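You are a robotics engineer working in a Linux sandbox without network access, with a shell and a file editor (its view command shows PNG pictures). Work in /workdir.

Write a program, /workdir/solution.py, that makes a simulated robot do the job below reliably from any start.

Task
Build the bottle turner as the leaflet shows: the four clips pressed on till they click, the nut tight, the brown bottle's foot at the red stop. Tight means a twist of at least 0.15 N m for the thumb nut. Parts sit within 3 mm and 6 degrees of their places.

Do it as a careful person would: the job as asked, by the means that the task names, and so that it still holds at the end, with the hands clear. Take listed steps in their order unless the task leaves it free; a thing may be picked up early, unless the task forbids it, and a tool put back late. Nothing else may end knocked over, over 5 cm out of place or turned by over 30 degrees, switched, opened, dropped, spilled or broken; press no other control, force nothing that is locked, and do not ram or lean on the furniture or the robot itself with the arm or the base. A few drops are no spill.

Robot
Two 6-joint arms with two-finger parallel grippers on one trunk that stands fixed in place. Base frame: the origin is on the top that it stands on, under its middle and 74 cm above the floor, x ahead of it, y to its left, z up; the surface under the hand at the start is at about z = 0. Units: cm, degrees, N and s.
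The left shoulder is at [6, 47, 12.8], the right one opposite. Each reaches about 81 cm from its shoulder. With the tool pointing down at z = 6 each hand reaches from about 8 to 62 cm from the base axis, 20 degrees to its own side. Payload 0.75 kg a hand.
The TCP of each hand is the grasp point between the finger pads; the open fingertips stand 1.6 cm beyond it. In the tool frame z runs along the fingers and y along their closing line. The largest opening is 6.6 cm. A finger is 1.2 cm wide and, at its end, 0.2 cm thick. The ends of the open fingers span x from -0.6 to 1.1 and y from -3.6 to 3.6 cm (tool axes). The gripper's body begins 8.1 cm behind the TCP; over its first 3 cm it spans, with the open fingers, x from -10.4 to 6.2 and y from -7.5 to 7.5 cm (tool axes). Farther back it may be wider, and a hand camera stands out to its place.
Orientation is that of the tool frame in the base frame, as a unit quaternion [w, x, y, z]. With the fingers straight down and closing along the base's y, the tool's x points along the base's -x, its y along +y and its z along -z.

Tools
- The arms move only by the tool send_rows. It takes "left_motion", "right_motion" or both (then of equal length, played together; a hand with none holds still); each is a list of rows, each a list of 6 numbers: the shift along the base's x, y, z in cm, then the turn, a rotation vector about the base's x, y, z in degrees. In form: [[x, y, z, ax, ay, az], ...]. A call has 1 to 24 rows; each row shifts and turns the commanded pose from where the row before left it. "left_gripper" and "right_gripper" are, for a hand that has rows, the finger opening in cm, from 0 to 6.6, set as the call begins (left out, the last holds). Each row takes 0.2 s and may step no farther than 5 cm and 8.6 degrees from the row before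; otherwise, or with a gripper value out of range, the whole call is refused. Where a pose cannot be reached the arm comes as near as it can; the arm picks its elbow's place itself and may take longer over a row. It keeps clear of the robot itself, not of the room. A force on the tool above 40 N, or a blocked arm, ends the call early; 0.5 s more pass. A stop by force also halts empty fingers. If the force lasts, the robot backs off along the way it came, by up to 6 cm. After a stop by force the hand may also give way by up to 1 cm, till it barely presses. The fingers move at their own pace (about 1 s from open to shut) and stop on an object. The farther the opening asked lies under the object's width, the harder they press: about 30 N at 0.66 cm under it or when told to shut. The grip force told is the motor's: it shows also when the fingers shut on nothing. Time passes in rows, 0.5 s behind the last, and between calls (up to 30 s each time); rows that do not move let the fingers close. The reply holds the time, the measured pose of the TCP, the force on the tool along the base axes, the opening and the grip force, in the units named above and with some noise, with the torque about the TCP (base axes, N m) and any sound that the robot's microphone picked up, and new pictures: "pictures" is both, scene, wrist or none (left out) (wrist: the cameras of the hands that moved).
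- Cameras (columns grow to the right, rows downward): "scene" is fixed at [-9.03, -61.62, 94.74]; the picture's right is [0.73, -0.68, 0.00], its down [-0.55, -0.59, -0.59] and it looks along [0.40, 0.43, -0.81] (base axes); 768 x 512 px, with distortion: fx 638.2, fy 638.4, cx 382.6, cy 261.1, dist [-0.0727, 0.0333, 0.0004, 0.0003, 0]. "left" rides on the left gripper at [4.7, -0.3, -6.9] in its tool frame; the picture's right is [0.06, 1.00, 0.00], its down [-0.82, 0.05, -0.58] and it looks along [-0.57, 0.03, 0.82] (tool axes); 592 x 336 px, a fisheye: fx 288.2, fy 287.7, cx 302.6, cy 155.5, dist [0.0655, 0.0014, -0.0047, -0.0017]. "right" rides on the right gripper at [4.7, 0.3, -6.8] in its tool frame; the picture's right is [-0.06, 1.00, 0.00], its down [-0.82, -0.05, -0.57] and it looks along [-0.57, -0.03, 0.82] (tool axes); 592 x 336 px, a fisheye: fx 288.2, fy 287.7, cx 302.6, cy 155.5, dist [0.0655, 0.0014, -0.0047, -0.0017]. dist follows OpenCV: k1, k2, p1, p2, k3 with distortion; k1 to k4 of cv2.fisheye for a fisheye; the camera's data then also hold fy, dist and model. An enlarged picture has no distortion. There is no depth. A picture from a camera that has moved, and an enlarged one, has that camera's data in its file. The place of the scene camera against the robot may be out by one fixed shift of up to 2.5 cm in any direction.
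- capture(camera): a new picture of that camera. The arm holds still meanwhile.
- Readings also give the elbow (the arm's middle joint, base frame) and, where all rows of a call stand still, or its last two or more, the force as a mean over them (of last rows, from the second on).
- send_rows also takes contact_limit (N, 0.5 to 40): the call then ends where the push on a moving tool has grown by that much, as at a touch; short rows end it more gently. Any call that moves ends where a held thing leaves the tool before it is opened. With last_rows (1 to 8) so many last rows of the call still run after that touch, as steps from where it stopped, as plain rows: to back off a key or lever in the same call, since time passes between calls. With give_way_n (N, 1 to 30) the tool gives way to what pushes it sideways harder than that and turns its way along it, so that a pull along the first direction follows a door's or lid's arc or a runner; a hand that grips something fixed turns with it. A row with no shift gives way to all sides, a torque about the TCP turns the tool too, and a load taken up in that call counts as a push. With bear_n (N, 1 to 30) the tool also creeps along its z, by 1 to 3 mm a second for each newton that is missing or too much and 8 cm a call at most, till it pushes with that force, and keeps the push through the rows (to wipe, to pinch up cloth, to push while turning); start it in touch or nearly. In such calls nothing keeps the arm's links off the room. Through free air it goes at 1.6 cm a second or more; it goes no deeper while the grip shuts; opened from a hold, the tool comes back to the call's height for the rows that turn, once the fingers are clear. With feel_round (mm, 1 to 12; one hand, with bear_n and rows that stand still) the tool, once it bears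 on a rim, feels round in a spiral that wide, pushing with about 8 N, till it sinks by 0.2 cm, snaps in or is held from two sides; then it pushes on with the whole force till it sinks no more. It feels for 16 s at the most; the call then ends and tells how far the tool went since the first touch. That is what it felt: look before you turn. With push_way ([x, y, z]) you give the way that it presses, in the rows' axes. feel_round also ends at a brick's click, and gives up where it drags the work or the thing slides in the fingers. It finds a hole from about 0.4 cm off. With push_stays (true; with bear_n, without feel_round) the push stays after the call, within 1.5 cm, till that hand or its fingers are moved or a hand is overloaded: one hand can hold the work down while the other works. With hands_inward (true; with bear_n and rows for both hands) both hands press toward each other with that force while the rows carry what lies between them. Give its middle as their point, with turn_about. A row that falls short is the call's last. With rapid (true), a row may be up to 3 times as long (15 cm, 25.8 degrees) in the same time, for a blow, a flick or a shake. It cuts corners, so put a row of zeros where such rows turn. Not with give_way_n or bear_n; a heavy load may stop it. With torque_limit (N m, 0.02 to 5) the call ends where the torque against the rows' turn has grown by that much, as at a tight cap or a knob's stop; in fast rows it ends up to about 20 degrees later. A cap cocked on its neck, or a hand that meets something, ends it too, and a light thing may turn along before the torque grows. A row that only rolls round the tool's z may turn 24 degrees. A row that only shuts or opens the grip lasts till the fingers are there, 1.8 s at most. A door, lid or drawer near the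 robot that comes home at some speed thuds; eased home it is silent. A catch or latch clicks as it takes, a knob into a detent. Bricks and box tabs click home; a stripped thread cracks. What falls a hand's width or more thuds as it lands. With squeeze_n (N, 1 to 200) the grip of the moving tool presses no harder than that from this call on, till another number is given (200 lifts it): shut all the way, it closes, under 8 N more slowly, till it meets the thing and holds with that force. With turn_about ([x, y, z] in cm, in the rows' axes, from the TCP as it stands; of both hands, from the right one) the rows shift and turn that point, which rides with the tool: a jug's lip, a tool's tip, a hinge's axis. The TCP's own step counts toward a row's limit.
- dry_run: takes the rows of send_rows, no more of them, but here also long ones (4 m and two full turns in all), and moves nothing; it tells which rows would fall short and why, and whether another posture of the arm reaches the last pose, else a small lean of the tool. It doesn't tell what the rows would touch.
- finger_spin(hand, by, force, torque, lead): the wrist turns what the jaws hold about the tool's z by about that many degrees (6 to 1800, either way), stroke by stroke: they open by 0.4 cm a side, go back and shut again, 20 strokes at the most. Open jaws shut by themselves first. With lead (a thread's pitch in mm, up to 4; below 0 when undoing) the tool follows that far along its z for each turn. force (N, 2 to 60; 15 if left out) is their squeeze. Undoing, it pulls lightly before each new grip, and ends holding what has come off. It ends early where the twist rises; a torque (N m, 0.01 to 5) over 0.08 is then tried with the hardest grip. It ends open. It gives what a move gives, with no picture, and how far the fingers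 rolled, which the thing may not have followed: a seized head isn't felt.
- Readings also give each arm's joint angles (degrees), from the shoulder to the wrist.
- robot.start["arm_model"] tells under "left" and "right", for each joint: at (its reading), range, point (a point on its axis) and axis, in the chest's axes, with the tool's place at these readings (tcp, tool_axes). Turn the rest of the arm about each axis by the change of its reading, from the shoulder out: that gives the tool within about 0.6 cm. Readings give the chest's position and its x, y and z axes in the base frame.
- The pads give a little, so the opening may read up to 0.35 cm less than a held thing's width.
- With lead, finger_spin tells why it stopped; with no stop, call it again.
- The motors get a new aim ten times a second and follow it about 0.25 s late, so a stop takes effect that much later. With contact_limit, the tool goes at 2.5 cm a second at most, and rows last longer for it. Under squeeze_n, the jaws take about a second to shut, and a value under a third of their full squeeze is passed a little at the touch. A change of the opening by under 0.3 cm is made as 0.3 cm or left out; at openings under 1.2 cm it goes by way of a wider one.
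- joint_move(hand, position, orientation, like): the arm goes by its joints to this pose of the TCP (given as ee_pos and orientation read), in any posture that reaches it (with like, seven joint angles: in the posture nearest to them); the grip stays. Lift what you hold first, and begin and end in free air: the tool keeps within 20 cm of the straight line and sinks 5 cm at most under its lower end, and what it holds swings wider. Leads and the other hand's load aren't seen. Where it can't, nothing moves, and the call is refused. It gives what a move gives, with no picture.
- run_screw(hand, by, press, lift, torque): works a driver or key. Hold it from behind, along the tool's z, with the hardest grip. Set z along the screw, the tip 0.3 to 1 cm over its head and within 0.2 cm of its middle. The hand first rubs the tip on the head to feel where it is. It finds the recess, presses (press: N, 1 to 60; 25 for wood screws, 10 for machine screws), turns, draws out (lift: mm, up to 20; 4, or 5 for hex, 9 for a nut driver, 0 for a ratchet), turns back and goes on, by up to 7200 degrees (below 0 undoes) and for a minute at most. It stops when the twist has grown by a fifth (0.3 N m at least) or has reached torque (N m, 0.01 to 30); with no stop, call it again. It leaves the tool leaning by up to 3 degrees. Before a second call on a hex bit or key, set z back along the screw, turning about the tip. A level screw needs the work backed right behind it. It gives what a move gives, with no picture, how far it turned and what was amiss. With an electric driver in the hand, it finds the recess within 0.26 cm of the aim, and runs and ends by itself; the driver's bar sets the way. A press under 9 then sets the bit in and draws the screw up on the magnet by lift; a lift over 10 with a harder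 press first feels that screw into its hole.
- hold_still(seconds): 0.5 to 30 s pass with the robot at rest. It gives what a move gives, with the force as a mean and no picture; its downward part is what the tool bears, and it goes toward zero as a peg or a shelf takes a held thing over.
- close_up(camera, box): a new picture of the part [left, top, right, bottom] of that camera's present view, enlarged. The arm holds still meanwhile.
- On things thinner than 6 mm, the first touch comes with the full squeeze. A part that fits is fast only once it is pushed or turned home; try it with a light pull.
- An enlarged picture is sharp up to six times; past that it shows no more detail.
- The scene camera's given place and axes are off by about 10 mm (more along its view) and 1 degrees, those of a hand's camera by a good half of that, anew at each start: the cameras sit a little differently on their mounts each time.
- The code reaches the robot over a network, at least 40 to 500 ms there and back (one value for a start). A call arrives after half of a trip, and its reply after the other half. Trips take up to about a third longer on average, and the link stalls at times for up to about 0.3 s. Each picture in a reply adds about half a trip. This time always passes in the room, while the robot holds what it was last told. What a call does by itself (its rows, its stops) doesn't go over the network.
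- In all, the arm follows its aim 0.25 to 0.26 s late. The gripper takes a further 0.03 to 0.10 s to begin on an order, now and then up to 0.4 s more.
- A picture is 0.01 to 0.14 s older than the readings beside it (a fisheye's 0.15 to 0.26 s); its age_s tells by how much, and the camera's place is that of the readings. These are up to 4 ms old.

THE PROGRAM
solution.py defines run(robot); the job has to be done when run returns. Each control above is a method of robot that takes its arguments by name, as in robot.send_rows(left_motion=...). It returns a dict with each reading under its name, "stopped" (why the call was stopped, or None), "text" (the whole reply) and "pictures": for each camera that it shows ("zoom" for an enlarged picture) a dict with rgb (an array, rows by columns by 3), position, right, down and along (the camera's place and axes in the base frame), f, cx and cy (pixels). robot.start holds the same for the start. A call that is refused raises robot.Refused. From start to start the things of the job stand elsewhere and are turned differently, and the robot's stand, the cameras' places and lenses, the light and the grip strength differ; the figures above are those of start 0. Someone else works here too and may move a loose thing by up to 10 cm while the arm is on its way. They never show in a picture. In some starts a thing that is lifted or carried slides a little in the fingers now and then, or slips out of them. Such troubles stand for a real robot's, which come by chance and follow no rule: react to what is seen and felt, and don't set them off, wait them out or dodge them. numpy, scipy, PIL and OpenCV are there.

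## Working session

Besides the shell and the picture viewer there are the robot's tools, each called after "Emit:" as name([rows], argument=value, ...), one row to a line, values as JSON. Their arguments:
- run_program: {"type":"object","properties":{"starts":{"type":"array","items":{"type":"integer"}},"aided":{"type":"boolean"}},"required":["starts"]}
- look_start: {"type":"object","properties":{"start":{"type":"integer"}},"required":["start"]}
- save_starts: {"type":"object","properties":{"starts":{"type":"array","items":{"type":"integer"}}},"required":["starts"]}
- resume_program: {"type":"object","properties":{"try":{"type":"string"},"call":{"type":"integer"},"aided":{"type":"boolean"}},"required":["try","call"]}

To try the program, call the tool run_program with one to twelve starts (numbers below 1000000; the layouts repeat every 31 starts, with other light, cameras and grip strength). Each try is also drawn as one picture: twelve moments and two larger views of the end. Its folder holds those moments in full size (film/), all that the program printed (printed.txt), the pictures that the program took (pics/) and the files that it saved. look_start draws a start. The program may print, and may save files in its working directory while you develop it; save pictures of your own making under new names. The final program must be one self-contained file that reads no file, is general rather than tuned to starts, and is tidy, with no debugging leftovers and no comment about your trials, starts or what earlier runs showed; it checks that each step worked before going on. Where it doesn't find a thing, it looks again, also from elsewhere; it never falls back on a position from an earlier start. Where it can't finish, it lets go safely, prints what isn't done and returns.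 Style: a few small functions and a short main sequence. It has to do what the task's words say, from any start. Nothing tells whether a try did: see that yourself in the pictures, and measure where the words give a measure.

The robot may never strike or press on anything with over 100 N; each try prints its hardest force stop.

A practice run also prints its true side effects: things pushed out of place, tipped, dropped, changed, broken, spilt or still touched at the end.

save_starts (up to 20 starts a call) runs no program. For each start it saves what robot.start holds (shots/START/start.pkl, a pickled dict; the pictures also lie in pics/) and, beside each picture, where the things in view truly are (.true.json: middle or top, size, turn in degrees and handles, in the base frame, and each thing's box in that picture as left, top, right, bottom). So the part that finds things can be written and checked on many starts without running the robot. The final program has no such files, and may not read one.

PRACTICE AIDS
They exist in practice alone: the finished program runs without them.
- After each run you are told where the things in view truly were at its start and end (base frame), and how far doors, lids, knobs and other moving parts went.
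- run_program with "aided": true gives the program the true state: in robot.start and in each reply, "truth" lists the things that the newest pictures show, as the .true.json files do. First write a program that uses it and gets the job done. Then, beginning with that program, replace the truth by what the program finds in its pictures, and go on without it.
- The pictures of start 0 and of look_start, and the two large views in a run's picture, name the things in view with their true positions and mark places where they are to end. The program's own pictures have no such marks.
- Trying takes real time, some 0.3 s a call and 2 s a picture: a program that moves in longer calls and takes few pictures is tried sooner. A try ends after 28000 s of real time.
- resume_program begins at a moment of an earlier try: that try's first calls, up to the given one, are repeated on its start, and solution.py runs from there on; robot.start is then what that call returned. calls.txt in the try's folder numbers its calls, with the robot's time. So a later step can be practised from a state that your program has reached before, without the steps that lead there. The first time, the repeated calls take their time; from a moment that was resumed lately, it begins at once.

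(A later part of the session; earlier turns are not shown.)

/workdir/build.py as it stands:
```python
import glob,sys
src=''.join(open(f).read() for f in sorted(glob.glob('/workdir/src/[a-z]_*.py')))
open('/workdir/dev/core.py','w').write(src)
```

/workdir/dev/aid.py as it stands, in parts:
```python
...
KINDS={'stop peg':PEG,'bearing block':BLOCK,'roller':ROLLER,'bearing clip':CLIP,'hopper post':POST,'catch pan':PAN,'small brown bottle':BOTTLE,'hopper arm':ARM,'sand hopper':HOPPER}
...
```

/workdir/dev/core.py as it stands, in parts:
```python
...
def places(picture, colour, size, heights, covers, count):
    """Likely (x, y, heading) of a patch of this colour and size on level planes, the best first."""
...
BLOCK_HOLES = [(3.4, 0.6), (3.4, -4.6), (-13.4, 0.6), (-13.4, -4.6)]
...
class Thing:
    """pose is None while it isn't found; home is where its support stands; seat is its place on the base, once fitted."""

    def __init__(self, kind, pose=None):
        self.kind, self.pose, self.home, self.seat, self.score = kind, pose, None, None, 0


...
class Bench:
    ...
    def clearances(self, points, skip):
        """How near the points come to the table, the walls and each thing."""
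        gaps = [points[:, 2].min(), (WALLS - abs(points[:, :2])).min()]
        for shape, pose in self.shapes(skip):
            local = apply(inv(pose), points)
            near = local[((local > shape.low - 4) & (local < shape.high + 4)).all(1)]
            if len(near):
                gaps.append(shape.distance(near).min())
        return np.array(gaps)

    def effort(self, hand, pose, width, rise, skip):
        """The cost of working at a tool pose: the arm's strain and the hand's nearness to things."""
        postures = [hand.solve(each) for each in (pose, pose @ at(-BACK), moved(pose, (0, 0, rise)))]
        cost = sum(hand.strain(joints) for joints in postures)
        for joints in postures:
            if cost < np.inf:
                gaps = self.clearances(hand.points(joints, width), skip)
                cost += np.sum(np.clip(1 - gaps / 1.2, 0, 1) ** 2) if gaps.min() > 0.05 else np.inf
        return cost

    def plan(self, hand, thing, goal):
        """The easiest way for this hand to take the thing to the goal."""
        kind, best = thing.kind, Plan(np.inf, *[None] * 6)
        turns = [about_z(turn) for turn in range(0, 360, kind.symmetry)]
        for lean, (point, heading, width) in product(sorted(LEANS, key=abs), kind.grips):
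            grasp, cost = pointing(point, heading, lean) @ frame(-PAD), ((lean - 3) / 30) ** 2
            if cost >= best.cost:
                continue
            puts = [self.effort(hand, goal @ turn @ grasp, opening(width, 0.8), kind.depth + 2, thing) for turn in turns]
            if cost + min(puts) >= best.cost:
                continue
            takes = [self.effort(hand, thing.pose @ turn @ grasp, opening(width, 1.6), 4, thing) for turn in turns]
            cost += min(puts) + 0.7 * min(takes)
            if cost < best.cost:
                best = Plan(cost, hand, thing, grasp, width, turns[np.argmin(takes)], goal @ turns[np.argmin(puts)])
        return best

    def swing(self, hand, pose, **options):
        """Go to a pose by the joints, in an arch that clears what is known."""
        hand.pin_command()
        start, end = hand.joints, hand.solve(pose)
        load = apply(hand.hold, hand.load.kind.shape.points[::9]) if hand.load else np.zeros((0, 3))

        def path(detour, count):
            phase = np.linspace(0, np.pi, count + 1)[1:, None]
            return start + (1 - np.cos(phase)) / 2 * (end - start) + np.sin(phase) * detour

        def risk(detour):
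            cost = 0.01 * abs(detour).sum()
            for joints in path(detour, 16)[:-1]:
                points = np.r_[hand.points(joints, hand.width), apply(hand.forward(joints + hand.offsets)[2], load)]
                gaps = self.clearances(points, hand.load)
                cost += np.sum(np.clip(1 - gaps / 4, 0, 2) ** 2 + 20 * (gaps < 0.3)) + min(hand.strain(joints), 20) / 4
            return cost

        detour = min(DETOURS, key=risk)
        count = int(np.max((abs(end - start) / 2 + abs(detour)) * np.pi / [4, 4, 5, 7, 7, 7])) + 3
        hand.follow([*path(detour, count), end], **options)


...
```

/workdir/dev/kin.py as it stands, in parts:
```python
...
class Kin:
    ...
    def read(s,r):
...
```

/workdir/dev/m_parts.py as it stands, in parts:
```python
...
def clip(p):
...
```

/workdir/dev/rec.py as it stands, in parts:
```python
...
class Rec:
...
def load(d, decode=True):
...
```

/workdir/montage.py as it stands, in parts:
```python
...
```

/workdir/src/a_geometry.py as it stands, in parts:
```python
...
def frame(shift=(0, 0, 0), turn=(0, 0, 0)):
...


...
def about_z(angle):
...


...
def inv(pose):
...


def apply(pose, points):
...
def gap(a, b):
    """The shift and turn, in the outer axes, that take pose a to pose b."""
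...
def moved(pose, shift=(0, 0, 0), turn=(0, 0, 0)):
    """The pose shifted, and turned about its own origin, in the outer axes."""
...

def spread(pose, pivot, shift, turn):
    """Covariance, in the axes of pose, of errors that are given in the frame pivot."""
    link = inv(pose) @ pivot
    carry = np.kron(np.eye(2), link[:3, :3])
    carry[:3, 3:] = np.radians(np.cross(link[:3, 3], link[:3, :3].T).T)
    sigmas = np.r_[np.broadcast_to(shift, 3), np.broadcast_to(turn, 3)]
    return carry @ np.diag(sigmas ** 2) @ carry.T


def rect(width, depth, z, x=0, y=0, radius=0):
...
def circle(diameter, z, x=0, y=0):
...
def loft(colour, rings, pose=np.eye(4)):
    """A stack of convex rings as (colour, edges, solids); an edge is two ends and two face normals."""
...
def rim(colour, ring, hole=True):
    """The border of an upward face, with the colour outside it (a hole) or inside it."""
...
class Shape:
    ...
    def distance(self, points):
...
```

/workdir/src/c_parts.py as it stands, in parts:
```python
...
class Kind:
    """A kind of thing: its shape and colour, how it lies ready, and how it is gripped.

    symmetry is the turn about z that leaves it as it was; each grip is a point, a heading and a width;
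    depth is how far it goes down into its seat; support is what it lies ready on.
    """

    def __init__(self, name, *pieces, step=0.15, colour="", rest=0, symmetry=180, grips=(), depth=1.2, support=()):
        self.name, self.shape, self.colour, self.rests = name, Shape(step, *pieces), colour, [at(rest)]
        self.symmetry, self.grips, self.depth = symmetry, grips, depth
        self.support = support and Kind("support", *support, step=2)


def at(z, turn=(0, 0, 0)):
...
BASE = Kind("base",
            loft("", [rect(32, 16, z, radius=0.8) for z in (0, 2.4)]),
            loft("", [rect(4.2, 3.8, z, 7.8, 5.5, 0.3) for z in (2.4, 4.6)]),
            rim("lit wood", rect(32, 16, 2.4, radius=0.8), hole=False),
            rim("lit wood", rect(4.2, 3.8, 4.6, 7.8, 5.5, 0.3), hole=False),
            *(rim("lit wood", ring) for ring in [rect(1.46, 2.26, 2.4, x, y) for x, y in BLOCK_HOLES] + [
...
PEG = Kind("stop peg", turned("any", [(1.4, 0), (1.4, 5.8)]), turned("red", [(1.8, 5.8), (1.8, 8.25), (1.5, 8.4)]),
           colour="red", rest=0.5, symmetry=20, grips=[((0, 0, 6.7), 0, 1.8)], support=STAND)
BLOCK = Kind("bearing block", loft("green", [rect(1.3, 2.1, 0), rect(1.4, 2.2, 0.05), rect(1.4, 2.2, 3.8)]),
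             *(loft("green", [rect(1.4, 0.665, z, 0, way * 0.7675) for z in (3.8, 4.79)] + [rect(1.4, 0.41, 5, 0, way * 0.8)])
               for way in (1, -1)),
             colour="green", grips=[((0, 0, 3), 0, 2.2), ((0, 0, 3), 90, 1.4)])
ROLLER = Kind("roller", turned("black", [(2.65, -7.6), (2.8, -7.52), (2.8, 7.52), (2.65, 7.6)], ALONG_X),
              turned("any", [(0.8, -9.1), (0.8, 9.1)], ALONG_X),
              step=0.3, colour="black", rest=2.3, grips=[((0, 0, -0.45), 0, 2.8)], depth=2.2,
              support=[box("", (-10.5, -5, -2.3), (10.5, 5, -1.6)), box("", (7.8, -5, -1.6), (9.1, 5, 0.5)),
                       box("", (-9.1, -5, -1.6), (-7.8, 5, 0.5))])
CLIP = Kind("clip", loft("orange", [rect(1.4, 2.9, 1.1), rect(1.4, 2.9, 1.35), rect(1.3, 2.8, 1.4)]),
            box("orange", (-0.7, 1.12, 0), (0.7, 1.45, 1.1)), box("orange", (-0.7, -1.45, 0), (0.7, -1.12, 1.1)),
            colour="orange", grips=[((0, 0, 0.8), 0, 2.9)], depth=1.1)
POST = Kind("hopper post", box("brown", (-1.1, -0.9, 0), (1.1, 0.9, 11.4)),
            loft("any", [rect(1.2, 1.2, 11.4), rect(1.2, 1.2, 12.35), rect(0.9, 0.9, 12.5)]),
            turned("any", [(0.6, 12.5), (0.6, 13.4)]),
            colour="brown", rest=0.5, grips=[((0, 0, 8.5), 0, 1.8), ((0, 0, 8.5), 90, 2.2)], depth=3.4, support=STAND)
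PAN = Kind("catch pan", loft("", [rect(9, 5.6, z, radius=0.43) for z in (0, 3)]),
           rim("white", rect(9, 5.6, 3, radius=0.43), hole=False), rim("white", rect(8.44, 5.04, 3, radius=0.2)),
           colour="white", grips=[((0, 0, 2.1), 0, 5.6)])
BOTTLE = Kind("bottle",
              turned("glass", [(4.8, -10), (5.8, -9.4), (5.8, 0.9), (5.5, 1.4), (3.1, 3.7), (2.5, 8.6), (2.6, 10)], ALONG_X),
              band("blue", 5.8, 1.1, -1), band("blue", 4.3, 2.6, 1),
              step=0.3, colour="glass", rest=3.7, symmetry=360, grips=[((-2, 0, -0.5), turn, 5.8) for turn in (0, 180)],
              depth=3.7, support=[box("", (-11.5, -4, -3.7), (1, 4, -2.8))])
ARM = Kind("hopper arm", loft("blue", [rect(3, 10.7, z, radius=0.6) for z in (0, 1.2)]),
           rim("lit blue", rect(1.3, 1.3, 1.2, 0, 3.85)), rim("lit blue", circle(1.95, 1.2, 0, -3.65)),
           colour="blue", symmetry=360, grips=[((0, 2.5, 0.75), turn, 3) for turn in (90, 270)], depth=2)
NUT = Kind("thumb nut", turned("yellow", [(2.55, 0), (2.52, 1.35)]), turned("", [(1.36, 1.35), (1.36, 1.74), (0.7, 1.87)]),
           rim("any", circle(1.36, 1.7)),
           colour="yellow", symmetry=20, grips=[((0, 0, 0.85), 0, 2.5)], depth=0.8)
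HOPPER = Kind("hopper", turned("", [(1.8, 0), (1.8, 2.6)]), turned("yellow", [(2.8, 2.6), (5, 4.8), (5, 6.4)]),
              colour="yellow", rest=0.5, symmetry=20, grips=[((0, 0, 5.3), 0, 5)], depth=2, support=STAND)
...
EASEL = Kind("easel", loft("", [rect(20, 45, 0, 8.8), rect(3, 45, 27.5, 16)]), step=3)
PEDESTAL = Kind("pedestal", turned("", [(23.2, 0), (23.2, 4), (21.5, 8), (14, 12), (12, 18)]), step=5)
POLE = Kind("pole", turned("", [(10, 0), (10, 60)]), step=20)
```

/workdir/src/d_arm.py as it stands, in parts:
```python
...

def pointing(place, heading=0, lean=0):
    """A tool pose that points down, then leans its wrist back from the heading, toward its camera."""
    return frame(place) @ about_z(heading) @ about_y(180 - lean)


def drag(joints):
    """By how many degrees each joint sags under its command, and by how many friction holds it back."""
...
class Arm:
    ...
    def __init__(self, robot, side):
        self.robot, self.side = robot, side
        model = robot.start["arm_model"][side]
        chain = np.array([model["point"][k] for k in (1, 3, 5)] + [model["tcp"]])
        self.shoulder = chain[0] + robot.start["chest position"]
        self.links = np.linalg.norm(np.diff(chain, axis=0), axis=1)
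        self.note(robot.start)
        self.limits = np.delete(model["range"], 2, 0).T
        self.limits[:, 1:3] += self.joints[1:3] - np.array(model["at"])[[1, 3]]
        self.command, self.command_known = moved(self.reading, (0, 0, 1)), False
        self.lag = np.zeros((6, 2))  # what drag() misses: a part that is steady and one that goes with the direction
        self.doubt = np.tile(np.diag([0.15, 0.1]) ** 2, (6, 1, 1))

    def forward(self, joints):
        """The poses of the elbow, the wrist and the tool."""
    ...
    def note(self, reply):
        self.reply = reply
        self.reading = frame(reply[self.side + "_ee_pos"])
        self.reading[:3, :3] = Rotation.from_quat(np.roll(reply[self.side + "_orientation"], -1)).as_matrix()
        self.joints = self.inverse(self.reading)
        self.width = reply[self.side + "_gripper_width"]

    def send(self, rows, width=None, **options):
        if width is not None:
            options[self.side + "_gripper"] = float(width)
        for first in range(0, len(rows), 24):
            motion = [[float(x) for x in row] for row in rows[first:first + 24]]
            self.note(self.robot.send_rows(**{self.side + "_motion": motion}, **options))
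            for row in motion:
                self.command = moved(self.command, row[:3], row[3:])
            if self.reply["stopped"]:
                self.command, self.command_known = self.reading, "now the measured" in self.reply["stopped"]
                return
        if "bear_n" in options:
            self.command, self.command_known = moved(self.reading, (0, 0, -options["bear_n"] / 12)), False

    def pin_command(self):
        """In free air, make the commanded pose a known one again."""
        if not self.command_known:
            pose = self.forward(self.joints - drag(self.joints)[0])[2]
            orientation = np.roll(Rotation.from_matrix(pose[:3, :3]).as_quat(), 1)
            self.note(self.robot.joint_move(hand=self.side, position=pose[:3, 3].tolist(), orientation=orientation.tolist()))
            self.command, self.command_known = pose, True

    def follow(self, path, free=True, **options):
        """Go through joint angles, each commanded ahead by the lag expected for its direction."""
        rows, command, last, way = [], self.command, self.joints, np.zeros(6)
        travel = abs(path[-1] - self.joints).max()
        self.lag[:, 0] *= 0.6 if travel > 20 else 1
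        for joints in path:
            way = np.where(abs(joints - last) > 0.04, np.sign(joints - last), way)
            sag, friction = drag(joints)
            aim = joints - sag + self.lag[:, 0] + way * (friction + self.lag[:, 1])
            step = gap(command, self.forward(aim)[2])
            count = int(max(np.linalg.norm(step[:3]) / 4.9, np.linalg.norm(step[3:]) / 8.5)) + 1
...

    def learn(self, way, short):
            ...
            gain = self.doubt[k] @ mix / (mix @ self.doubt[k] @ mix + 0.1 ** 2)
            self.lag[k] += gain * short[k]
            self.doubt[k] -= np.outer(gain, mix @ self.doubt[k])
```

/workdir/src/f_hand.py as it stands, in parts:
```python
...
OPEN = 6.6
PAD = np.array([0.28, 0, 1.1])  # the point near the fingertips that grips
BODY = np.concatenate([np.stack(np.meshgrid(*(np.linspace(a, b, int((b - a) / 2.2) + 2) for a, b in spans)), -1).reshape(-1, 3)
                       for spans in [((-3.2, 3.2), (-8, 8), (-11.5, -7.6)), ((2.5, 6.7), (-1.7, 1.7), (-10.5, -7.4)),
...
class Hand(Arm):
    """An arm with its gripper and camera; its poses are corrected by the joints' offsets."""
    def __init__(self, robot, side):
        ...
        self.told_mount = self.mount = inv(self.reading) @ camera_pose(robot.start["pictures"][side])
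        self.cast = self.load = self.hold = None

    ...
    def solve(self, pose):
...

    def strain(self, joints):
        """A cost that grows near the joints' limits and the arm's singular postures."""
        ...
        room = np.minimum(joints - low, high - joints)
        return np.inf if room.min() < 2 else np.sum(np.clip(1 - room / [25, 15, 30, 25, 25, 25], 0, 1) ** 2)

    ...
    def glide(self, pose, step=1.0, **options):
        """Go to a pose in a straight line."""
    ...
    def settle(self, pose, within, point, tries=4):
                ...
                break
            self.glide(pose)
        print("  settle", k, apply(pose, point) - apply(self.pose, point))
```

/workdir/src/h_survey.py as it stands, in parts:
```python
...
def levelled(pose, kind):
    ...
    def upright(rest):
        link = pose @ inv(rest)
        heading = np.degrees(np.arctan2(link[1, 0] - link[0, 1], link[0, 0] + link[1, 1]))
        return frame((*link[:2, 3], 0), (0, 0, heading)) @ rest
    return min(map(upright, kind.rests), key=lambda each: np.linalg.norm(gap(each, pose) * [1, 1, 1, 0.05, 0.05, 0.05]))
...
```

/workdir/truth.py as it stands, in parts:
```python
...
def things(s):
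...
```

```bash
cd /workdir && ls start0 start0/pics pics tmp | head -60; cat dev/tools.py
```

```text
pics:

start0:
pics

start0/pics:
000_left.json
000_left.png
000_right.json
000_right.png
000_scene.json
000_scene.png

tmp:
base_par.pkl
finger_par.pkl
kin.pkl
m.png
m1.png
m2.png
poses.pkl
r.py
survey.pkl
import sys; sys.path.insert(0,'/workdir')
import core, vis, numpy as np, cv2
from core import *
from rec import load
from montage import montage
from col import white
np.set_printoptions(precision=2,suppress=True,linewidth=200)
def tw(T): return gap(np.eye(4),T)
def campose(p): return from_axes([p['right'],p['down'],p['along']],p['position'])
def zooms(d):
    log=load(d); st=log[0][3]; cast={c:white(vis.Picture(st['pictures'][c]))[[0,2]] for c in ('left','right','scene')}
    out=[];last=st
    for n,name,kw,rep,dt in log:
        if 'left_ee_pos' in rep: last=rep
        if name=='close_up':
            p=rep['pictures']['zoom']; P=Picture(p,campose(p),cast[kw['camera']]); P.data=p; P.side=kw['camera']; P.r=last; P.n=n; out.append(P)
    return st,out
def overlay(P,items,scale=1,crop=False):
    im=cv2.resize(np.ascontiguousarray(P.data['rgb'][:,:,::-1]),None,fx=scale,fy=scale,interpolation=cv2.INTER_CUBIC); allu=[]
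    for it in items:
        o=Outline(P,it[0],it[1],it[2] if len(it)>2 else ())
        if not len(o.pixels): continue
        off,cl=o.offsets(P,3); allu.append(o.pixels)
        for p,f,c in zip(o.pixels,off,cl):
            col=(0,255,0) if c>.7 and abs(f)<1.5 else (255,255,0) if c>.3 and abs(f)<1.5 else (255,0,255)
            cv2.circle(im,tuple(int(round(((v+.5)*scale-.5)*16)) for v in p),14,col,-1,cv2.LINE_AA,4)
    if crop and allu:
        u=np.concatenate(allu)*scale; c=(u.min(0)+u.max(0))/2; h=(u.max(0)-u.min(0)).max()/2*1.2+10
        im=cv2.warpAffine(im,np.array([[1,0,h-c[0]],[0,1,h-c[1]]])*crop/2/h,(crop,crop),flags=cv2.INTER_AREA)
    return im
def old(pieces):
    s=vis.Shape()
    for c,e,so in pieces: s.E.append(e); s.solids+=so; s.tags+=[(c,int(not so))]*len(e)
    return s
def param_fit(make,par,free,obs,rounds=(8,6,4,3,3),psig=.3):
    """obs: list of dict(P,T,guess,cov,arg,key); poses shared by key. Gauss-Newton over parameters and poses."""
    keys=sorted({o['key'] for o in obs}); par0=dict(par); n=len(free); pose={o['key']:o['T'] for o in obs}; first={o['key']:o for o in obs}
    for reach in rounds:
        cache={}; rows=[]
        for o in obs:
            a=o.get('arg')
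            if a not in cache: cache[a]=[make(par,a)]+[make({**par,f:par[f]+1e-4},a) for f in free]
            S=cache[a]; T=pose[o['key']]; ol=Outline(o['P'],S[0],T,o.get('covers',()))
            if len(ol.pixels)<8: continue
            off,cl=ol.offsets(o['P'],reach); J=np.zeros((len(off),n+6*len(keys))); k=keys.index(o['key']); J[:,n+6*k:n+6*k+6]=ol.slope
            for j,s in enumerate(S[1:]):
                if s.points.shape==S[0].points.shape: J[:,j]=(ol.slope[:,:3]*(s.points-S[0].points)[ol.index]).sum(1)*1e4
            rows.append((J,off,cl*ol.length/max(ol.length.sum(),100)*80))
        J,off,w=(np.concatenate(x) for x in zip(*rows)); H0=np.zeros((J.shape[1],)*2); d=np.zeros(J.shape[1]); H0[:n,:n]=np.eye(n)/psig**2; d[:n]=[par[f]-par0[f] for f in free]
        for k,key in enumerate(keys): sl=slice(n+6*k,n+6*k+6); H0[sl,sl]=np.linalg.inv(first[key]['cov']); d[sl]=tw(inv(first[key]['guess'])@pose[key])
        x=np.zeros(J.shape[1])
        for sc in np.maximum(reach*np.array([.7,.35,.2,.1]),.6):
            pull=J.T*w/(1+((off-J@x)/sc)**2); C=np.linalg.inv(H0+pull@J); x=C@(pull@off-H0@d)
        for j,f in enumerate(free): par[f]+=x[j]
        for k,key in enumerate(keys): pose[key]=pose[key]@frame(x[n+6*k:n+6*k+3],x[n+6*k+3:n+6*k+6])
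    for o in obs: o['T']=pose[o['key']]
    print('median res %.2f'%np.median(abs(off-J@x)[w>0]),{f:'%.3f+-%.3f'%(par[f],C[j,j]**.5) for j,f in enumerate(free)})
def pinhole(p,f=220,size=592):
    V=vis.Picture(p); g=np.stack(np.meshgrid(np.arange(size),np.arange(size)),-1); X=np.dstack([(g-[size/2,size*.35])/f,np.ones((size,size))])
    u=V.project(apply(V.T,X)).astype(np.float32); return dict(p,rgb=cv2.remap(V.rgb,u[...,0],u[...,1],cv2.INTER_CUBIC,borderMode=cv2.BORDER_REPLICATE),f=f,cx=size/2,cy=size*.35)
```

```bash
cd /workdir && cut -c1-330 runs/022_start11/out.txt | head -40; cd dev; python3 - <<'E'
from rec import load
import glob
for d in sorted(glob.glob('../runs/01[2-9]*')):
    try: log=load(d,False)
    except Exception: continue
    f=[e[3].get(s+'_finger_force',0) for e in log for s in('left','right')]
    if max(f)>10: print(d,max(f))
E
```

```text
  settle 2 [-0.01  0.05 -0.01]
  turn [  0.04   0.04   0.04   0.18  -0.26 -55.05] [-4.9, -8.5, -2.7] [0.41, -0.11, 0.13] 0.055 2.33 32.9 None [] 451.7
   still 0.027042742468830316
   still 0.002617822706169137
  turn [-0.09 -0.03 -0.03 -0.1   0.1  55.17] [-8.8, -4.6, -1.4] [-0.05, -0.04, 0.0] -0.013 3.53 0.0 None [] 459.3
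  settle 0 [0.04 0.08 0.03]
  turn [  0.03   0.01   0.02   0.39   0.05 -54.8 ] [-6.0, -8.9, -1.3] [0.34, -0.13, 0.15] 0.007 2.33 32.6 None [] 464.7
   still -0.0072223798439856254
   still -0.0284518643502389
  turn [-0.11 -0.04 -0.04 -0.31 -0.17 54.94] [-9.3, -6.1, -2.7] [0.04, -0.16, -0.08] 0.006 3.53 0.1 None [] 472.3
  settle 2 [ 0.   -0.03  0.  ]
  turn [ 0.02 -0.08  0.05 -0.34 -0.3  23.69] [-3.9, -2.6, -0.6] [0.14, -0.39, -0.13] -0.005 2.33 33.2 stopped in row 5 (right hand): the torque grew by the amount asked; the commanded pose is now the measured one [] 478.3
   still 0.03246593590796469
   still 0.0036917820447935784
  turn [ 0.23  0.02  0.87 -0.21 -0.79 55.25] [-9.6, -5.9, -3.2] [0.05, -0.2, -0.05] -0.040 3.53 0.0 None [] 486.1
  settle 2 [-0.01 -0.04 -0.01]
  turn [-0.01 -0.09  0.12 -0.25  0.1  51.17] [-8.5, -6.4, -4.2] [0.09, -0.28, -0.2] 0.068 2.33 33.3 stopped in row 3 (right hand): the torque grew by the amount asked; the commanded pose is now the measured one [] 491.4
   still 0.02546862513980668
   still 0.031061155950626276
== SAVED 33 hopper 0 497.6
plan 0.01 lean 7.016709298534876e-15 5
see hopper 0.71 0.62 450 [ 0.19  0.15 -0.48 -0.11  0.18 -0.15]
  settle 2 [ 0.03 -0.13  0.01]
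  settle 1 [ 0.04 -0.    0.01]
see hopper 0.83 0.82 838 [-0.07  0.03  0.4  -0.11  0.2   0.86]
  settle 1 [ 0.02  0.03 -0.1 ]
grip 4.87 [-0.04 -0.05  0.1   0.5   0.    0.17]
held 0.63 0.73 788 [ 0.04  0.03  0.07 -0.27  0.22  0.12]
base 1.00 0.96 694 [ 0.01 -0.06 -0.06 -0.09  0.14 -0.02]
host 0.56 0.61 248 [-0.02 -0.18  0.04 -0.32  0.41  2.53]
  settle 3 [-0.1  -0.01 -0.16]
held 0.65 0.75 788 [-0.    0.   -0.    0.   -0.01  0.01]
base 0.99 0.96 673 [-0.02 -0.   -0.08 -0.08  0.19  0.02]
host 0.52 0.61 322 [-0.01 -0.19  0.04 -0.53  0.19  2.7 ]
  settle 1 [-0.02  0.04 -0.08]
  lower 1.38 [-0.18  0.03  1.5  -0.47 -0.03  0.22] [2.1, 4.6, 15.0] None []
  lower 0.40 [-0.11  0.14  0.62  0.02 -0.16  0.29] [1.9, 1.9, 4.8] None []
  lower -0.48 [-0.22  0.26  0.04  0.51 -0.14  0.44] [0.5, 4.3, 19.5] None []
base 0.97 0.93 764 [-0.04 -0.05 -0.04 -0.19  0.14  0.01]
host 0.63 0.64 267 [-0.02 -0.23  0.04  0.17  0.63  2.29]
../runs/013_start0 30.8
../runs/014_start22 31.9
../runs/014_start5 34.0
../runs/016_start1 33.9
../runs/016_start13 33.7
../runs/019_start11 33.4
../runs/019_start25 33.8
```

```bash
cd /workdir && cp -r src tmp/src_ctx4 && python3 - <<'E'
import re
def sub(f,a,b,n=1):
    s=open(f).read(); assert s.count(a)>=1,(f,a); open(f,'w').write(s.replace(a,b) if n==0 else s.replace(a,b,n))
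# geometry
sub('src/a_geometry.py','''def spread(pose''','''def heading_of(pose):
    return np.degrees(np.arctan2(pose[1, 0] - pose[0, 1], pose[0, 0] + pose[1, 1]))


def spread(pose''')
# parts
sub('src/c_parts.py','''ARM = Kind("hopper arm", loft("blue", [rect(3, 10.7, z, radius=0.6) for z in (0, 1.2)]),
           rim("lit blue", rect(1.3, 1.3, 1.2, 0, 3.85)), rim("lit blue", circle(1.95, 1.2, 0, -3.65)),
           colour="blue", symmetry=360, grips=[((0, 2.5, 0.75), turn, 3) for turn in (90, 270)], depth=2)''',
'''ARM = Kind("hopper arm", loft("blue", [rect(3, 10.7, z, 0, -3.85, 0.6) for z in (-0.6, 0.6)]),
           rim("lit blue", rect(1.3, 1.3, 0.6)), rim("lit blue", circle(1.95, 0.6, 0, -7.5)),
           colour="blue", rest=0.6, symmetry=360, grips=[((0, -1.35, 0.15), turn, 3) for turn in (90, 270)], depth=2,
           play=(0.15, (5, 1, 3)))''')
sub('src/c_parts.py','''    depth is how far it goes down into its seat; support is what it lies ready on.
''','''    depth is how far it goes down into its seat, on a slant along its x; play is its shift and turn there;
    support is what it lies ready on.
''')
sub('src/c_parts.py','''    def __init__(self, name, *pieces, step=0.15, colour="", rest=0, symmetry=180, grips=(), depth=1.2, support=()):''',
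'''    def __init__(self, name, *pieces, step=0.15, colour="", rest=0, symmetry=180, grips=(), depth=1.2, slant=0,
                 play=(0.04, 1), support=()):''')
sub('src/c_parts.py','''self.symmetry, self.grips, self.depth = symmetry, grips, depth''','''self.symmetry, self.grips, self.depth, self.slant, self.play = symmetry, grips, depth, slant, play''')
sub('src/c_parts.py','''depth=3.7, support''','''depth=3.7, slant=0.2, support''')
# arm
sub('src/d_arm.py','''def pointing(''','''GIVE = np.array([0.8, 0.24, 0.23, 1.4, 1.5, 3])  # how many degrees each joint gives under 1 N m
PAD = np.array([0.28, 0, 1.1])  # the point near the fingertips that grips


class Setback(Exception):
    """Something went wrong that a new look and a new try may mend."""


def pointing(''')
sub('src/d_arm.py','''        self.note(robot.start)
''','''        self.heard = ""
        self.note(robot.start)
''')
sub('src/d_arm.py','''        self.width = reply[self.side + "_gripper_width"]
''','''        self.width = reply[self.side + "_gripper_width"]
        self.heard += " ".join(line for line in reply["text"].splitlines() if "heard" in line)

    def slack(self):
        """The command that holds the arm where it is."""
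        return self.forward(self.joints - drag(self.joints)[0])[2]

    def yielding(self, joints, push):
        """How far the joints give when the fingertips bear down with this force."""
        heights = [apply(self.forward(joints + step)[2], PAD)[2] for step in np.eye(7, 6) * 0.01]
        return GIVE * push * np.degrees(heights[6] - np.array(heights[:6]))
''')
sub('src/d_arm.py','''                self.command, self.command_known = self.reading, "now the measured" in self.reply["stopped"]
                return
        if "bear_n" in options:
            self.command, self.command_known = moved(self.reading, (0, 0, -options["bear_n"] / 12)), False
''','''                self.command, self.command_known = self.slack(), False
                return
''')
sub('src/d_arm.py','''            pose = self.forward(self.joints - drag(self.joints)[0])[2]
            orientation''','''            pose = self.slack()
            orientation''')
sub('src/d_arm.py','''    def follow(self, path, free=True, **options):
        """Go through joint angles, each commanded ahead by the lag expected for its direction."""''','''    def follow(self, path, free=True, push=0, **options):
        """Go through joint angles, each commanded ahead by the lag expected for its direction and the push."""''')
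sub('src/d_arm.py','''            step = gap(command, self.forward(aim)[2])''','''            step = gap(command, self.forward(aim + (self.yielding(joints, push) if push else 0))[2])''')
sub('src/d_arm.py','''            self.lag[k] += gain * short[k]''','''            self.lag[k] = (self.lag[k] + gain * short[k]).clip(-0.8, 0.8)''')
sub('src/f_hand.py','''PAD = np.array([0.28, 0, 1.1])  # the point near the fingertips that grips
''','')
sub('src/f_hand.py','''self.cast = self.load = self.hold = None''','''self.cast = self.load = self.hold = self.held_width = None''')
sub('src/f_hand.py','''    def strain(self''','''    def send(self, rows, **options):
        super().send(rows, **options)
        if self.load and self.width < self.held_width - 1:
            thing, self.load = self.load, None
            print("LOST", thing.kind.name, (self.pose @ self.hold)[:3, 3], self.reply["stopped"], self.heard)
            thing.lose()
            raise Setback(f"the {thing.kind.name} slipped out of the fingers")

    def strain(self''')
sub('src/f_hand.py','''np.sum(np.clip(1 - room / [25, 15, 30, 25, 25, 25], 0, 1) ** 2)''','''np.sum(np.clip(1 - room / [25, 15, 30, 25, 25, 25], 0, 1) ** 2) + (joints[5] / 400) ** 2''')
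sub('src/f_hand.py','''            self.glide(pose)
        print("  settle", k, apply(pose, point) - apply(self.pose, point))''','''            self.glide(pose)
            if self.reply["stopped"] or k > 0 and np.linalg.norm(gap(self.pose, pose)[:3]) > 0.8:
                raise Setback("the hand was held up on its way")
        print("  settle", k, apply(pose, point) - apply(self.pose, point))''')
E
cat > src/g_bench.py <<'E'


# ---------------------------------------------------------------- the bench: what is where, and ways round it


WALLS = np.array([72, 73])
BACK = 6  # how far behind a grip the hand pauses to look
LEANS = range(-30, 61, 6)
STROKE = 60  # the hand turns the nut from this many degrees before its goal to as many after it
DETOURS = [np.array([0, -rise, rise * pull, 0, 0, 0]) for rise in (0, 5, 10, 16, 24, 34) for pull in (0, 0.8)[:1 + (rise > 0)]]
STOCK = {BOTTLE: 1, HOPPER: 1, PEG: 1, POST: 1, ARM: 1, NUT: 1, PAN: 1, ROLLER: 2, BLOCK: 4, CLIP: 4}


class Thing:
    """pose is None while it isn't found; home is where its support stands; seat is its place on the base, once fitted."""

    def __init__(self, kind, pose=None):
        self.kind, self.pose, self.home, self.seat, self.score = kind, pose, None, None, 0

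    def lose(self):
        self.pose, self.seat, self.score = None, None, 0


class Plan:
    """One way to carry a thing: the hand, its grip, and the turns that suit the thing's two places."""

    def __init__(self, cost, hand=None, thing=None, grasp=None, width=None, take_turn=None, put_turn=None):
        self.cost, self.hand, self.thing, self.grasp = cost, hand, thing, grasp
        self.width, self.take_turn, self.put_turn = width, take_turn, put_turn


def opening(width, play):
    return min(width + play, OPEN)


class Bench:
    def __init__(self, robot):
        self.hands = [Hand(robot, side) for side in ("left", "right")]
        self.things = [Thing(PEDESTAL, frame(hand.shoulder * [1, 1, 0])) for hand in self.hands] + [Thing(POLE, frame())]
        self.base, self.easel = Thing(BASE), Thing(EASEL)
        self.things += [self.base, self.easel] + [Thing(kind) for kind in STOCK for _ in range(STOCK[kind])]

    def loose(self, *kinds):
        return [thing for thing in self.things if thing.kind in kinds and thing.seat is None]

    def shapes(self, *skip):
        return ([(thing.kind.shape, thing.pose) for thing in self.things if thing.pose is not None and thing not in skip]
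                + [(thing.kind.support.shape, thing.home) for thing in self.things if thing.home is not None])

    def shift_base(self, pose):
        self.base.pose = pose
        for thing in self.things:
            if thing.seat is not None:
                thing.pose = pose @ thing.seat

    def covers(self, picture, *skip):
        return picture.fingers + self.shapes(*skip)

    def clearances(self, points, skip):
        """How near the points come to the table, the walls and each thing."""
        gaps = [points[:, 2].min(), (WALLS - abs(points[:, :2])).min()]
        for shape, pose in self.shapes(skip):
            local = apply(inv(pose), points)
            near = local[((local > shape.low - 4) & (local < shape.high + 4)).all(1)]
            if len(near):
                gaps.append(shape.distance(near).min())
        return np.array(gaps)

    def effort(self, hand, pose, width, rise, skip):
        """The cost of working at a tool pose: the arm's strain and the hand's nearness to things."""
        postures = [hand.solve(each) for each in (pose, pose @ at(-BACK), moved(pose, (0, 0, rise)))]
        cost = sum(hand.strain(joints) for joints in postures)
        for joints in postures:
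            if cost < np.inf:
                gaps = self.clearances(hand.points(joints, width), skip)
                cost += np.sum(np.clip(1 - gaps / 1.2, 0, 1) ** 2) if gaps.min() > 0.05 else np.inf
        return cost

    def put_efforts(self, hand, thing, goal, grasp, width):
        """The effort at the goal for each turn that leaves the thing as it is; the nut's is that of a whole stroke."""
        kind = thing.kind
        efforts = [self.effort(hand, goal @ turn @ grasp, opening(width, 0.8), kind.depth + 2, thing) for turn in kind.turns]
        steps = STROKE // kind.symmetry if kind is NUT else 0
        return np.mean([np.roll(efforts, step) for step in range(-steps, steps + 1)], 0)

    def plan(self, hand, thing, goal):
        """The easiest way for this hand to take the thing to the goal."""
        kind, best = thing.kind, Plan(np.inf)
        for lean, (point, heading, width) in product(sorted(LEANS, key=abs), kind.grips):
            grasp, cost = pointing(point, heading, lean) @ frame(-PAD), ((lean - 3) / 30) ** 2
            if cost >= best.cost:
                continue
            takes = [self.effort(hand, thing.pose @ turn @ grasp, opening(width, 1.6), 4, thing) for turn in kind.turns]
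            cost += 0.7 * min(takes)
            if cost >= best.cost:
                continue
            puts = self.put_efforts(hand, thing, goal, grasp, width)
            if cost + min(puts) < best.cost:
                best = Plan(cost + min(puts), hand, thing, grasp, width, kind.turns[np.argmin(takes)], kind.turns[np.argmin(puts)])
        return best

    def swing(self, hand, pose, **options):
        """Go to a pose by the joints, in an arch that clears what is known."""
        hand.pin_command()
        start, end = hand.joints, hand.solve(pose)
        load = apply(hand.hold, hand.load.kind.shape.points[::9]) if hand.load else np.zeros((0, 3))

        def path(detour, count):
            phase = np.linspace(0, np.pi, count + 1)[1:, None]
            return start + (1 - np.cos(phase)) / 2 * (end - start) + np.sin(phase) * detour

        def risk(detour):
            cost = 0.01 * abs(detour).sum()
            for joints in path(detour, 16)[:-1]:
                points = np.r_[hand.points(joints, hand.width), apply(hand.forward(joints + hand.offsets)[2], load)]
                gaps = self.clearances(points, hand.load)
                cost += np.sum(np.clip(1 - gaps / 4, 0, 2) ** 2 + 20 * (gaps < 0.3)) + min(hand.strain(joints), 20) / 4
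            return cost

        detour = min(DETOURS, key=risk)
        count = int(np.max((abs(end - start) / 2 + abs(detour)) * np.pi / [4, 4, 5, 7, 7, 7])) + 3
        hand.follow([*path(detour, count), end], **options)
        if hand.reply["stopped"]:
            raise Setback("the hand was held up on its way")
E
python3 - <<'E'
def sub(f,a,b,n=1):
    s=open(f).read(); assert s.count(a)>=1,(f,a); open(f,'w').write(s.replace(a,b,n))
sub('/workdir/src/c_parts.py','''        self.support = support and''','''        self.turns = [about_z(turn) for turn in range(0, 360, symmetry)]
        self.support = support and''')
sub('/workdir/src/h_survey.py','''        heading = np.degrees(np.arctan2(link[1, 0] - link[0, 1], link[0, 0] + link[1, 1]))
        return frame((*link[:2, 3], 0), (0, 0, heading)) @ rest''','''        return frame((*link[:2, 3], 0), (0, 0, heading_of(link))) @ rest''')
E
cat dev/p1.py | head -40; cat truth.py; cat dev/d5.py | head -30
```

```text
from aid import *
from rec import load
import re,collections
out=pickle.load(open('../runs/017_start0/probe.pkl','rb'))
c=collections.Counter(re.sub(r'[-\d.]+','#',t)[:260] for T,q,t in out)
for k,v in c.most_common(8): print(v,k)
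print([t for T,q,t in out if 'body' in t][0])
import json,pickle,glob
def things(s):
    out=[]
    for c in ('scene','left','right'):
        for t in json.load(open(f'/workdir/shots/{s}/pics/000_{c}.true.json'))['things']:
            if not any(o['name']==t['name'] and o['centre']==t['centre'] for o in out): out.append(t)
    return out
def start(s): return pickle.load(open(f'/workdir/shots/{s}/start.pkl','rb'))
from d2 import *
NAMES={BOTTLE:'small brown bottle',HOPPER:'sand hopper',PEG:'stop peg',POST:'hopper post',ARM:'hopper arm',NUT:'-',PAN:'catch pan',ROLLER:'roller',BLOCK:'bearing block',CLIP:'bearing clip'}
N={ROLLER:2,BLOCK:4,CLIP:4}
R={k:[] for k in NAMES}; ims=[];lab=[];t0=time.time()
for s in D:
    Ps=pics(s); G=frame([51.5,3,0]); Lf=max((fit(Ps[k],LEAFLET.shape,G,spread(G,G,[2.5,5,.1],[.2,1,5]),Ps[k].cov) for k in (1,4)),key=lambda f:f.share).pose
    b=[t for t in D[s][0] if t['name']=='turner base'][0]; B=frame([*b['centre'][:2],0],[0,0,b['yaw']])
    known=[(EASEL.shape,Lf),(BASE.shape,B)]
    for kind in NAMES:
        tr=[np.array(t['centre'][:2]) for t in D[s][0] if t['name']==NAMES[kind]]; Fs=[]
        for j in ((0,2) if kind in N else (3,5)):
            P=Ps[j]; cov=P.cov+known; Fs+=[(F.score*min(1,.3+F.whole),P,F,cov) for F in candidates(P,kind,cov,.5,N.get(kind,1)+2) if F.whole>.4]
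        Fs.sort(key=lambda f:-f[0]); keep=[]
        for f in Fs:
            if all(kind.shape.distance(apply(inv(k[2].pose)@f[2].pose,kind.shape.points[::7])).min()>0 for k in keep): keep.append(f)
        txt=[]
        for n,f in enumerate(keep[:N.get(kind,1)+1]):
            d=min([np.linalg.norm(f[2].pose[:2,3]-x) for x in tr]+[99]); txt.append('%s%d/%d%s'%('(' if n>=N.get(kind,1) else '',f[2].share*100,f[2].score*100,'' if d<2.2 else '?'))
            if (n<N.get(kind,1))==(f[2].score<.62): ims.append(overlay(f[1],[(kind.shape,f[2].pose,f[3])],3,200)); lab.append('%s %d %.2f'%(kind.name[-6:],s,f[2].share))
        known+=[(kind.shape,f[2].pose) for f in keep[:N.get(kind,1)] if f[2].share>.5]
        R[kind].append(' '.join(txt))
for k in NAMES: print(k.name,' | '.join(R[k]))
print(time.time()-t0)
if ims: montage(ims[:35],'../tmp/m.png',7,1,lab)
```

```bash
cd /workdir && python3 build.py && cat > dev/p3.py <<'E'
from aid import *
import truth,time
def world(s):
    class R: start=truth.start(s)
    b=Bench(R); T=truth.things(s); t=[t for t in T if t['name']=='turner base'][0]
    b.base.pose=frame([*t['centre'][:2],0],[0,0,t['yaw']]); b.easel.pose=frame((51.5,t['centre'][1],0))
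    for t in T:
        if t['name'] in KINDS:
            k=KINDS[t['name']]; th=[x for x in b.loose(k) if x.pose is None][0]
            th.pose=frame([*t['centre'][:2],0],[0,0,t['yaw']])@k.rests[0]@(frame((0,3.85,0)) if k is ARM else np.eye(4)); th.home=th.pose if k.support else None
    return b
STEPS=[(BLOCK,(x,y,1.2)) for x,y in BLOCK_HOLES]+[(PEG,(-11,-2,1.2)),(ROLLER,(-5,.6,5.4)),(ROLLER,(-5,-4.6,5.4))]+[(CLIP,(x,y,5.35)) for x,y in BLOCK_HOLES]+[(PAN,(10,-2,1.2)),(POST,(7.8,5.5,1.2)),(BOTTLE,(0,-2,8.85)),(ARM,(7.8,5.5,13.2)),(NUT,(7.8,5.5,13.8)),(HOPPER,(7.8,-2,11.2))]
if __name__=='__main__':
  for s in range(int(sys.argv[1]),31,2):
    b=world(s); out=[]; t0=time.time()
    for k,seat in STEPS:
        for th in b.loose(k):
            if th.pose is None and all(x.pose is None for x in b.loose(k)): th.pose=frame((28,30,0)) if k is CLIP else frame((28,-30,0))
        P=min((b.plan(h,th,b.base.pose@frame(seat)) for th in b.loose(k) if th.pose is not None for h in b.hands),key=lambda p:p.cost)
        th=P.thing or b.loose(k)[0]; th.seat=frame(seat); th.pose=b.base.pose@th.seat
        out.append(k.name.split()[-1][:3]+(' INF' if P.cost==np.inf else ' %s%.1f/%d'%(P.hand.side[0],P.cost,round(np.degrees(np.arcsin(-(about_z(0)@P.grasp)[2,0]))))))
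    print(s,' '.join(out),'%ds'%(time.time()-t0),flush=True)
E
cd dev; (OMP_NUM_THREADS=1 python3 p3.py 0 > ../tmp/p0.txt 2>&1 & OMP_NUM_THREADS=1 python3 p3.py 1 > ../tmp/p1.txt 2>&1; wait); sort -n ../tmp/p0.txt ../tmp/p1.txt | sed 's/\(blo\|rol\|cli\) //g'
```

```text
0 r0.2/12 l0.4/18 l0.0/0 l0.1/0 peg r0.5/24 l0.8/12 l0.4/6 r1.4/18 l1.9/18 l2.0/-12 l2.1/12 pan r0.4/0 pos r0.1/0 bot r0.1/6 arm r0.8/0 nut r0.9/0 hop r0.0/0 8s
1 l0.0/6 l0.0/0 l0.1/0 l0.1/0 peg r0.9/30 l0.3/0 l0.4/6 l1.0/6 l1.2/0 INF l2.0/12 pan r0.4/0 pos r0.1/6 bot r0.3/12 arm r1.1/6 nut r1.2/12 hop r0.0/6 7s
2 l0.0/0 l0.1/0 l0.0/0 l0.0/0 peg r1.4/36 l0.4/0 l0.4/0 l1.0/0 l1.2/0 INF l2.1/12 pan r0.4/0 pos r0.1/0 bot r0.4/18 arm r0.9/0 nut r1.0/6 hop r0.0/6 7s
3 l0.1/6 l0.1/0 l0.0/0 l0.1/0 peg r1.1/30 l0.4/0 l0.4/0 l1.1/6 l1.2/0 l2.2/-12 l2.1/12 pan r0.4/0 pos r0.1/0 bot r0.3/12 arm r1.4/12 nut r1.0/6 hop r0.0/6 7s
4 l0.1/6 l0.1/6 l0.1/0 l0.1/0 peg r0.9/30 l0.4/6 l0.4/6 l1.0/6 l1.2/6 INF l2.0/12 pan r0.4/0 pos r0.2/12 bot r0.4/12 arm r1.3/-12 nut r1.6/18 hop r0.0/6 5s
5 r0.7/24 l0.7/24 l0.0/0 l0.0/0 peg r0.3/18 l0.8/12 l0.5/6 l2.9/36 l2.2/24 INF l2.0/12 pan r0.5/0 pos r0.1/0 bot r0.1/6 arm r1.3/-12 nut r1.0/0 hop r0.0/0 7s
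6 l0.4/18 l0.3/12 l0.1/0 l0.1/0 peg r0.5/24 l0.4/6 l0.4/0 l1.8/18 l1.6/18 l2.7/18 l2.0/12 pan r0.4/0 pos r0.0/6 bot r0.1/6 arm r1.3/-12 nut r1.3/6 hop r0.0/0 5s
7 l0.6/24 l0.4/18 l0.0/0 l0.0/0 peg r0.1/12 l0.4/6 l0.4/0 l2.0/24 l1.9/18 INF l2.0/12 pan r0.5/0 pos r0.0/0 bot r0.1/0 arm r0.9/0 nut r1.0/0 hop r0.0/0 7s
8 l0.1/0 l0.2/6 l0.5/0 l0.8/-12 peg r0.9/30 l0.3/0 l0.3/0 l1.0/0 l1.1/0 l1.9/12 l2.0/12 pan r0.4/0 pos r0.3/18 bot r0.5/18 arm r1.6/-12 nut r2.0/24 hop r0.1/6 6s
9 l0.0/0 l0.1/0 l0.1/0 l0.1/0 peg r1.5/36 l0.3/0 l0.5/0 l1.0/0 l1.2/0 INF l2.0/12 pan r0.4/0 pos r0.4/18 bot r0.7/24 arm r1.4/18 nut r2.3/30 hop r0.1/12 7s
10 l0.1/0 l0.1/0 l0.1/6 l0.1/0 peg r2.1/42 l0.4/0 l0.4/0 l1.0/0 l1.3/0 l6.5/54 l2.1/12 pan r0.4/0 pos r0.2/12 bot r0.7/24 arm r1.7/18 nut r1.6/18 hop r0.1/12 8s
11 l1.0/30 l0.7/24 l0.1/0 l0.1/0 peg r0.1/6 l0.5/12 l0.4/6 l2.5/30 l2.3/24 l2.0/12 l2.0/12 pan r0.5/0 pos r0.0/0 bot r0.2/0 arm r0.9/0 nut r0.9/0 hop r0.0/0 7s
12 l0.0/0 l0.0/0 l0.1/0 l0.1/0 peg r1.4/36 l0.3/0 l0.3/0 l1.0/0 l1.2/6 l2.4/12 l2.0/12 pan r0.4/0 pos r0.3/12 bot r0.6/18 arm r1.4/18 nut r1.7/18 hop r0.1/12 8s
13 l0.1/0 l0.1/0 l0.0/0 l0.1/-6 peg r2.2/42 l0.4/0 l0.4/0 l1.0/0 l1.2/0 l1.9/-12 l2.1/-12 pan r0.4/0 pos r0.1/6 bot r0.6/24 arm r1.5/-12 nut r1.3/12 hop r0.1/12 7s
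14 l0.1/6 l0.1/0 l0.1/0 l0.5/-12 peg r1.9/42 l0.4/0 l0.4/0 l1.1/0 l1.3/0 l2.0/12 l2.1/-12 pan r0.4/0 pos r0.1/6 bot r0.5/18 arm r1.0/0 nut r1.1/6 hop r0.0/6 8s
15 r0.1/6 l0.6/24 l0.1/0 l0.1/0 peg r0.2/12 l0.5/12 l0.4/6 l2.4/30 l2.3/24 INF l2.0/12 pan r0.5/0 pos r0.0/0 bot r0.1/0 arm r1.1/12 nut r1.0/0 hop r0.0/0 8s
16 l0.1/12 l0.1/6 l0.1/0 l0.1/0 peg r0.9/30 l0.3/0 l0.3/0 l1.2/12 l1.3/6 l2.1/12 l2.0/12 pan r0.4/0 pos r0.1/6 bot r0.2/12 arm r1.1/6 nut r1.3/12 hop r0.0/6 7s
17 l0.0/0 l0.1/0 l0.0/0 l0.1/0 peg r2.1/42 l0.3/0 l0.3/0 l1.0/0 l1.2/0 INF l2.0/12 pan r0.4/0 pos r0.4/18 bot r0.9/24 arm r1.9/24 nut r2.1/24 hop r0.1/12 6s
18 l0.0/0 l0.0/0 l0.1/0 l0.1/0 peg r1.0/30 l0.3/0 l0.3/6 l0.9/0 l1.2/0 l2.1/12 l2.0/12 pan r0.5/0 pos r0.3/18 bot r0.5/18 arm INF nut r2.3/30 hop r0.1/12 6s
19 l0.1/6 l0.0/0 l0.1/0 l0.2/0 peg r0.9/30 l0.4/0 l0.4/0 l1.0/6 l1.2/0 l2.1/-12 l2.0/12 pan r0.9/0 pos r0.1/6 bot r0.3/12 arm r1.1/6 nut r1.2/12 hop r0.0/6 9s
20 l0.1/6 l0.1/0 l0.0/0 l0.1/0 peg r1.6/36 l0.3/0 l0.3/0 l1.1/6 l1.2/0 l2.0/12 l2.1/12 pan r0.4/0 pos r0.2/12 bot r0.6/18 arm r2.8/30 nut r1.6/18 hop r0.1/12 6s
21 r0.1/6 l0.3/18 l0.1/0 l0.1/0 peg r0.3/18 l0.4/6 l0.3/0 r1.3/12 l1.6/18 l2.1/12 l2.0/12 pan r0.5/0 pos r0.0/6 bot r0.1/6 arm r0.9/6 nut r1.1/6 hop r0.0/0 6s
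22 l0.1/0 l0.1/0 l0.0/0 l0.7/-12 peg l2.2/42 l0.4/0 l0.4/0 l1.0/0 l1.3/-6 l3.0/-24 INF pan r0.5/6 pos r1.0/30 bot r1.6/36 arm r3.4/36 nut r4.1/48 hop r0.5/18 9s
23 l0.1/0 l0.1/0 l0.0/0 l0.1/0 peg r1.4/36 l0.3/0 l0.4/6 l1.0/0 l1.2/0 l3.5/-30 l2.1/12 pan r0.4/0 pos r0.1/6 bot r0.3/18 arm r1.0/0 nut r1.1/6 hop r0.0/6 5s
24 r0.1/0 l0.3/18 l0.1/0 l0.1/0 peg r0.3/18 l0.4/0 l0.4/0 l1.6/18 l1.7/18 l2.1/12 l2.0/12 pan r0.5/0 pos r0.0/6 bot r0.2/6 arm r0.9/6 nut r1.1/6 hop r0.0/0 6s
25 l0.1/6 l0.1/0 l0.1/0 l0.2/-6 peg r1.4/36 l0.3/0 l0.3/0 l1.0/6 l1.5/6 INF l2.0/12 pan r0.5/6 pos r0.9/30 bot r1.5/30 arm r2.3/24 nut r4.9/54 hop r0.3/18 6s
26 l0.0/6 l0.1/0 l0.0/0 l0.1/0 peg r2.0/42 l0.4/0 l0.5/0 l1.1/6 l2.4/18 l2.6/-18 l2.1/12 pan r0.4/0 pos r0.2/12 bot r0.6/24 arm r1.5/18 nut r1.5/12 hop r0.1/12 5s
27 l0.2/12 l0.1/6 l0.0/0 l0.0/0 peg r1.0/30 l0.4/0 l0.4/0 l1.4/12 l1.3/0 INF l2.1/12 pan r0.4/0 pos r0.1/6 bot r0.3/12 arm r0.9/6 nut r1.2/6 hop r0.0/6 5s
28 l0.2/12 l0.1/6 l0.1/0 l0.1/0 peg r1.1/30 l0.3/0 l0.3/0 l1.4/12 l1.3/6 INF l2.0/12 pan r0.5/0 pos r0.2/12 bot r0.4/18 arm r1.2/12 nut r1.6/18 hop r0.0/6 6s
29 l0.1/6 l0.1/0 l0.1/0 l0.2/-6 peg r1.5/36 l0.4/0 l0.4/0 l1.0/6 l1.2/0 l2.3/12 l2.1/12 pan r0.4/0 pos r0.1/6 bot r0.3/18 arm r1.1/12 nut r1.1/6 hop r0.0/6 5s
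30 l0.2/12 l0.1/6 l0.0/0 l0.0/0 peg r1.6/36 l0.4/0 l0.4/0 l1.4/12 l1.5/6 INF l2.1/12 pan r0.5/0 pos r0.4/18 bot r0.7/24 arm r1.8/18 nut r1.8/18 hop r0.1/12 5s
```

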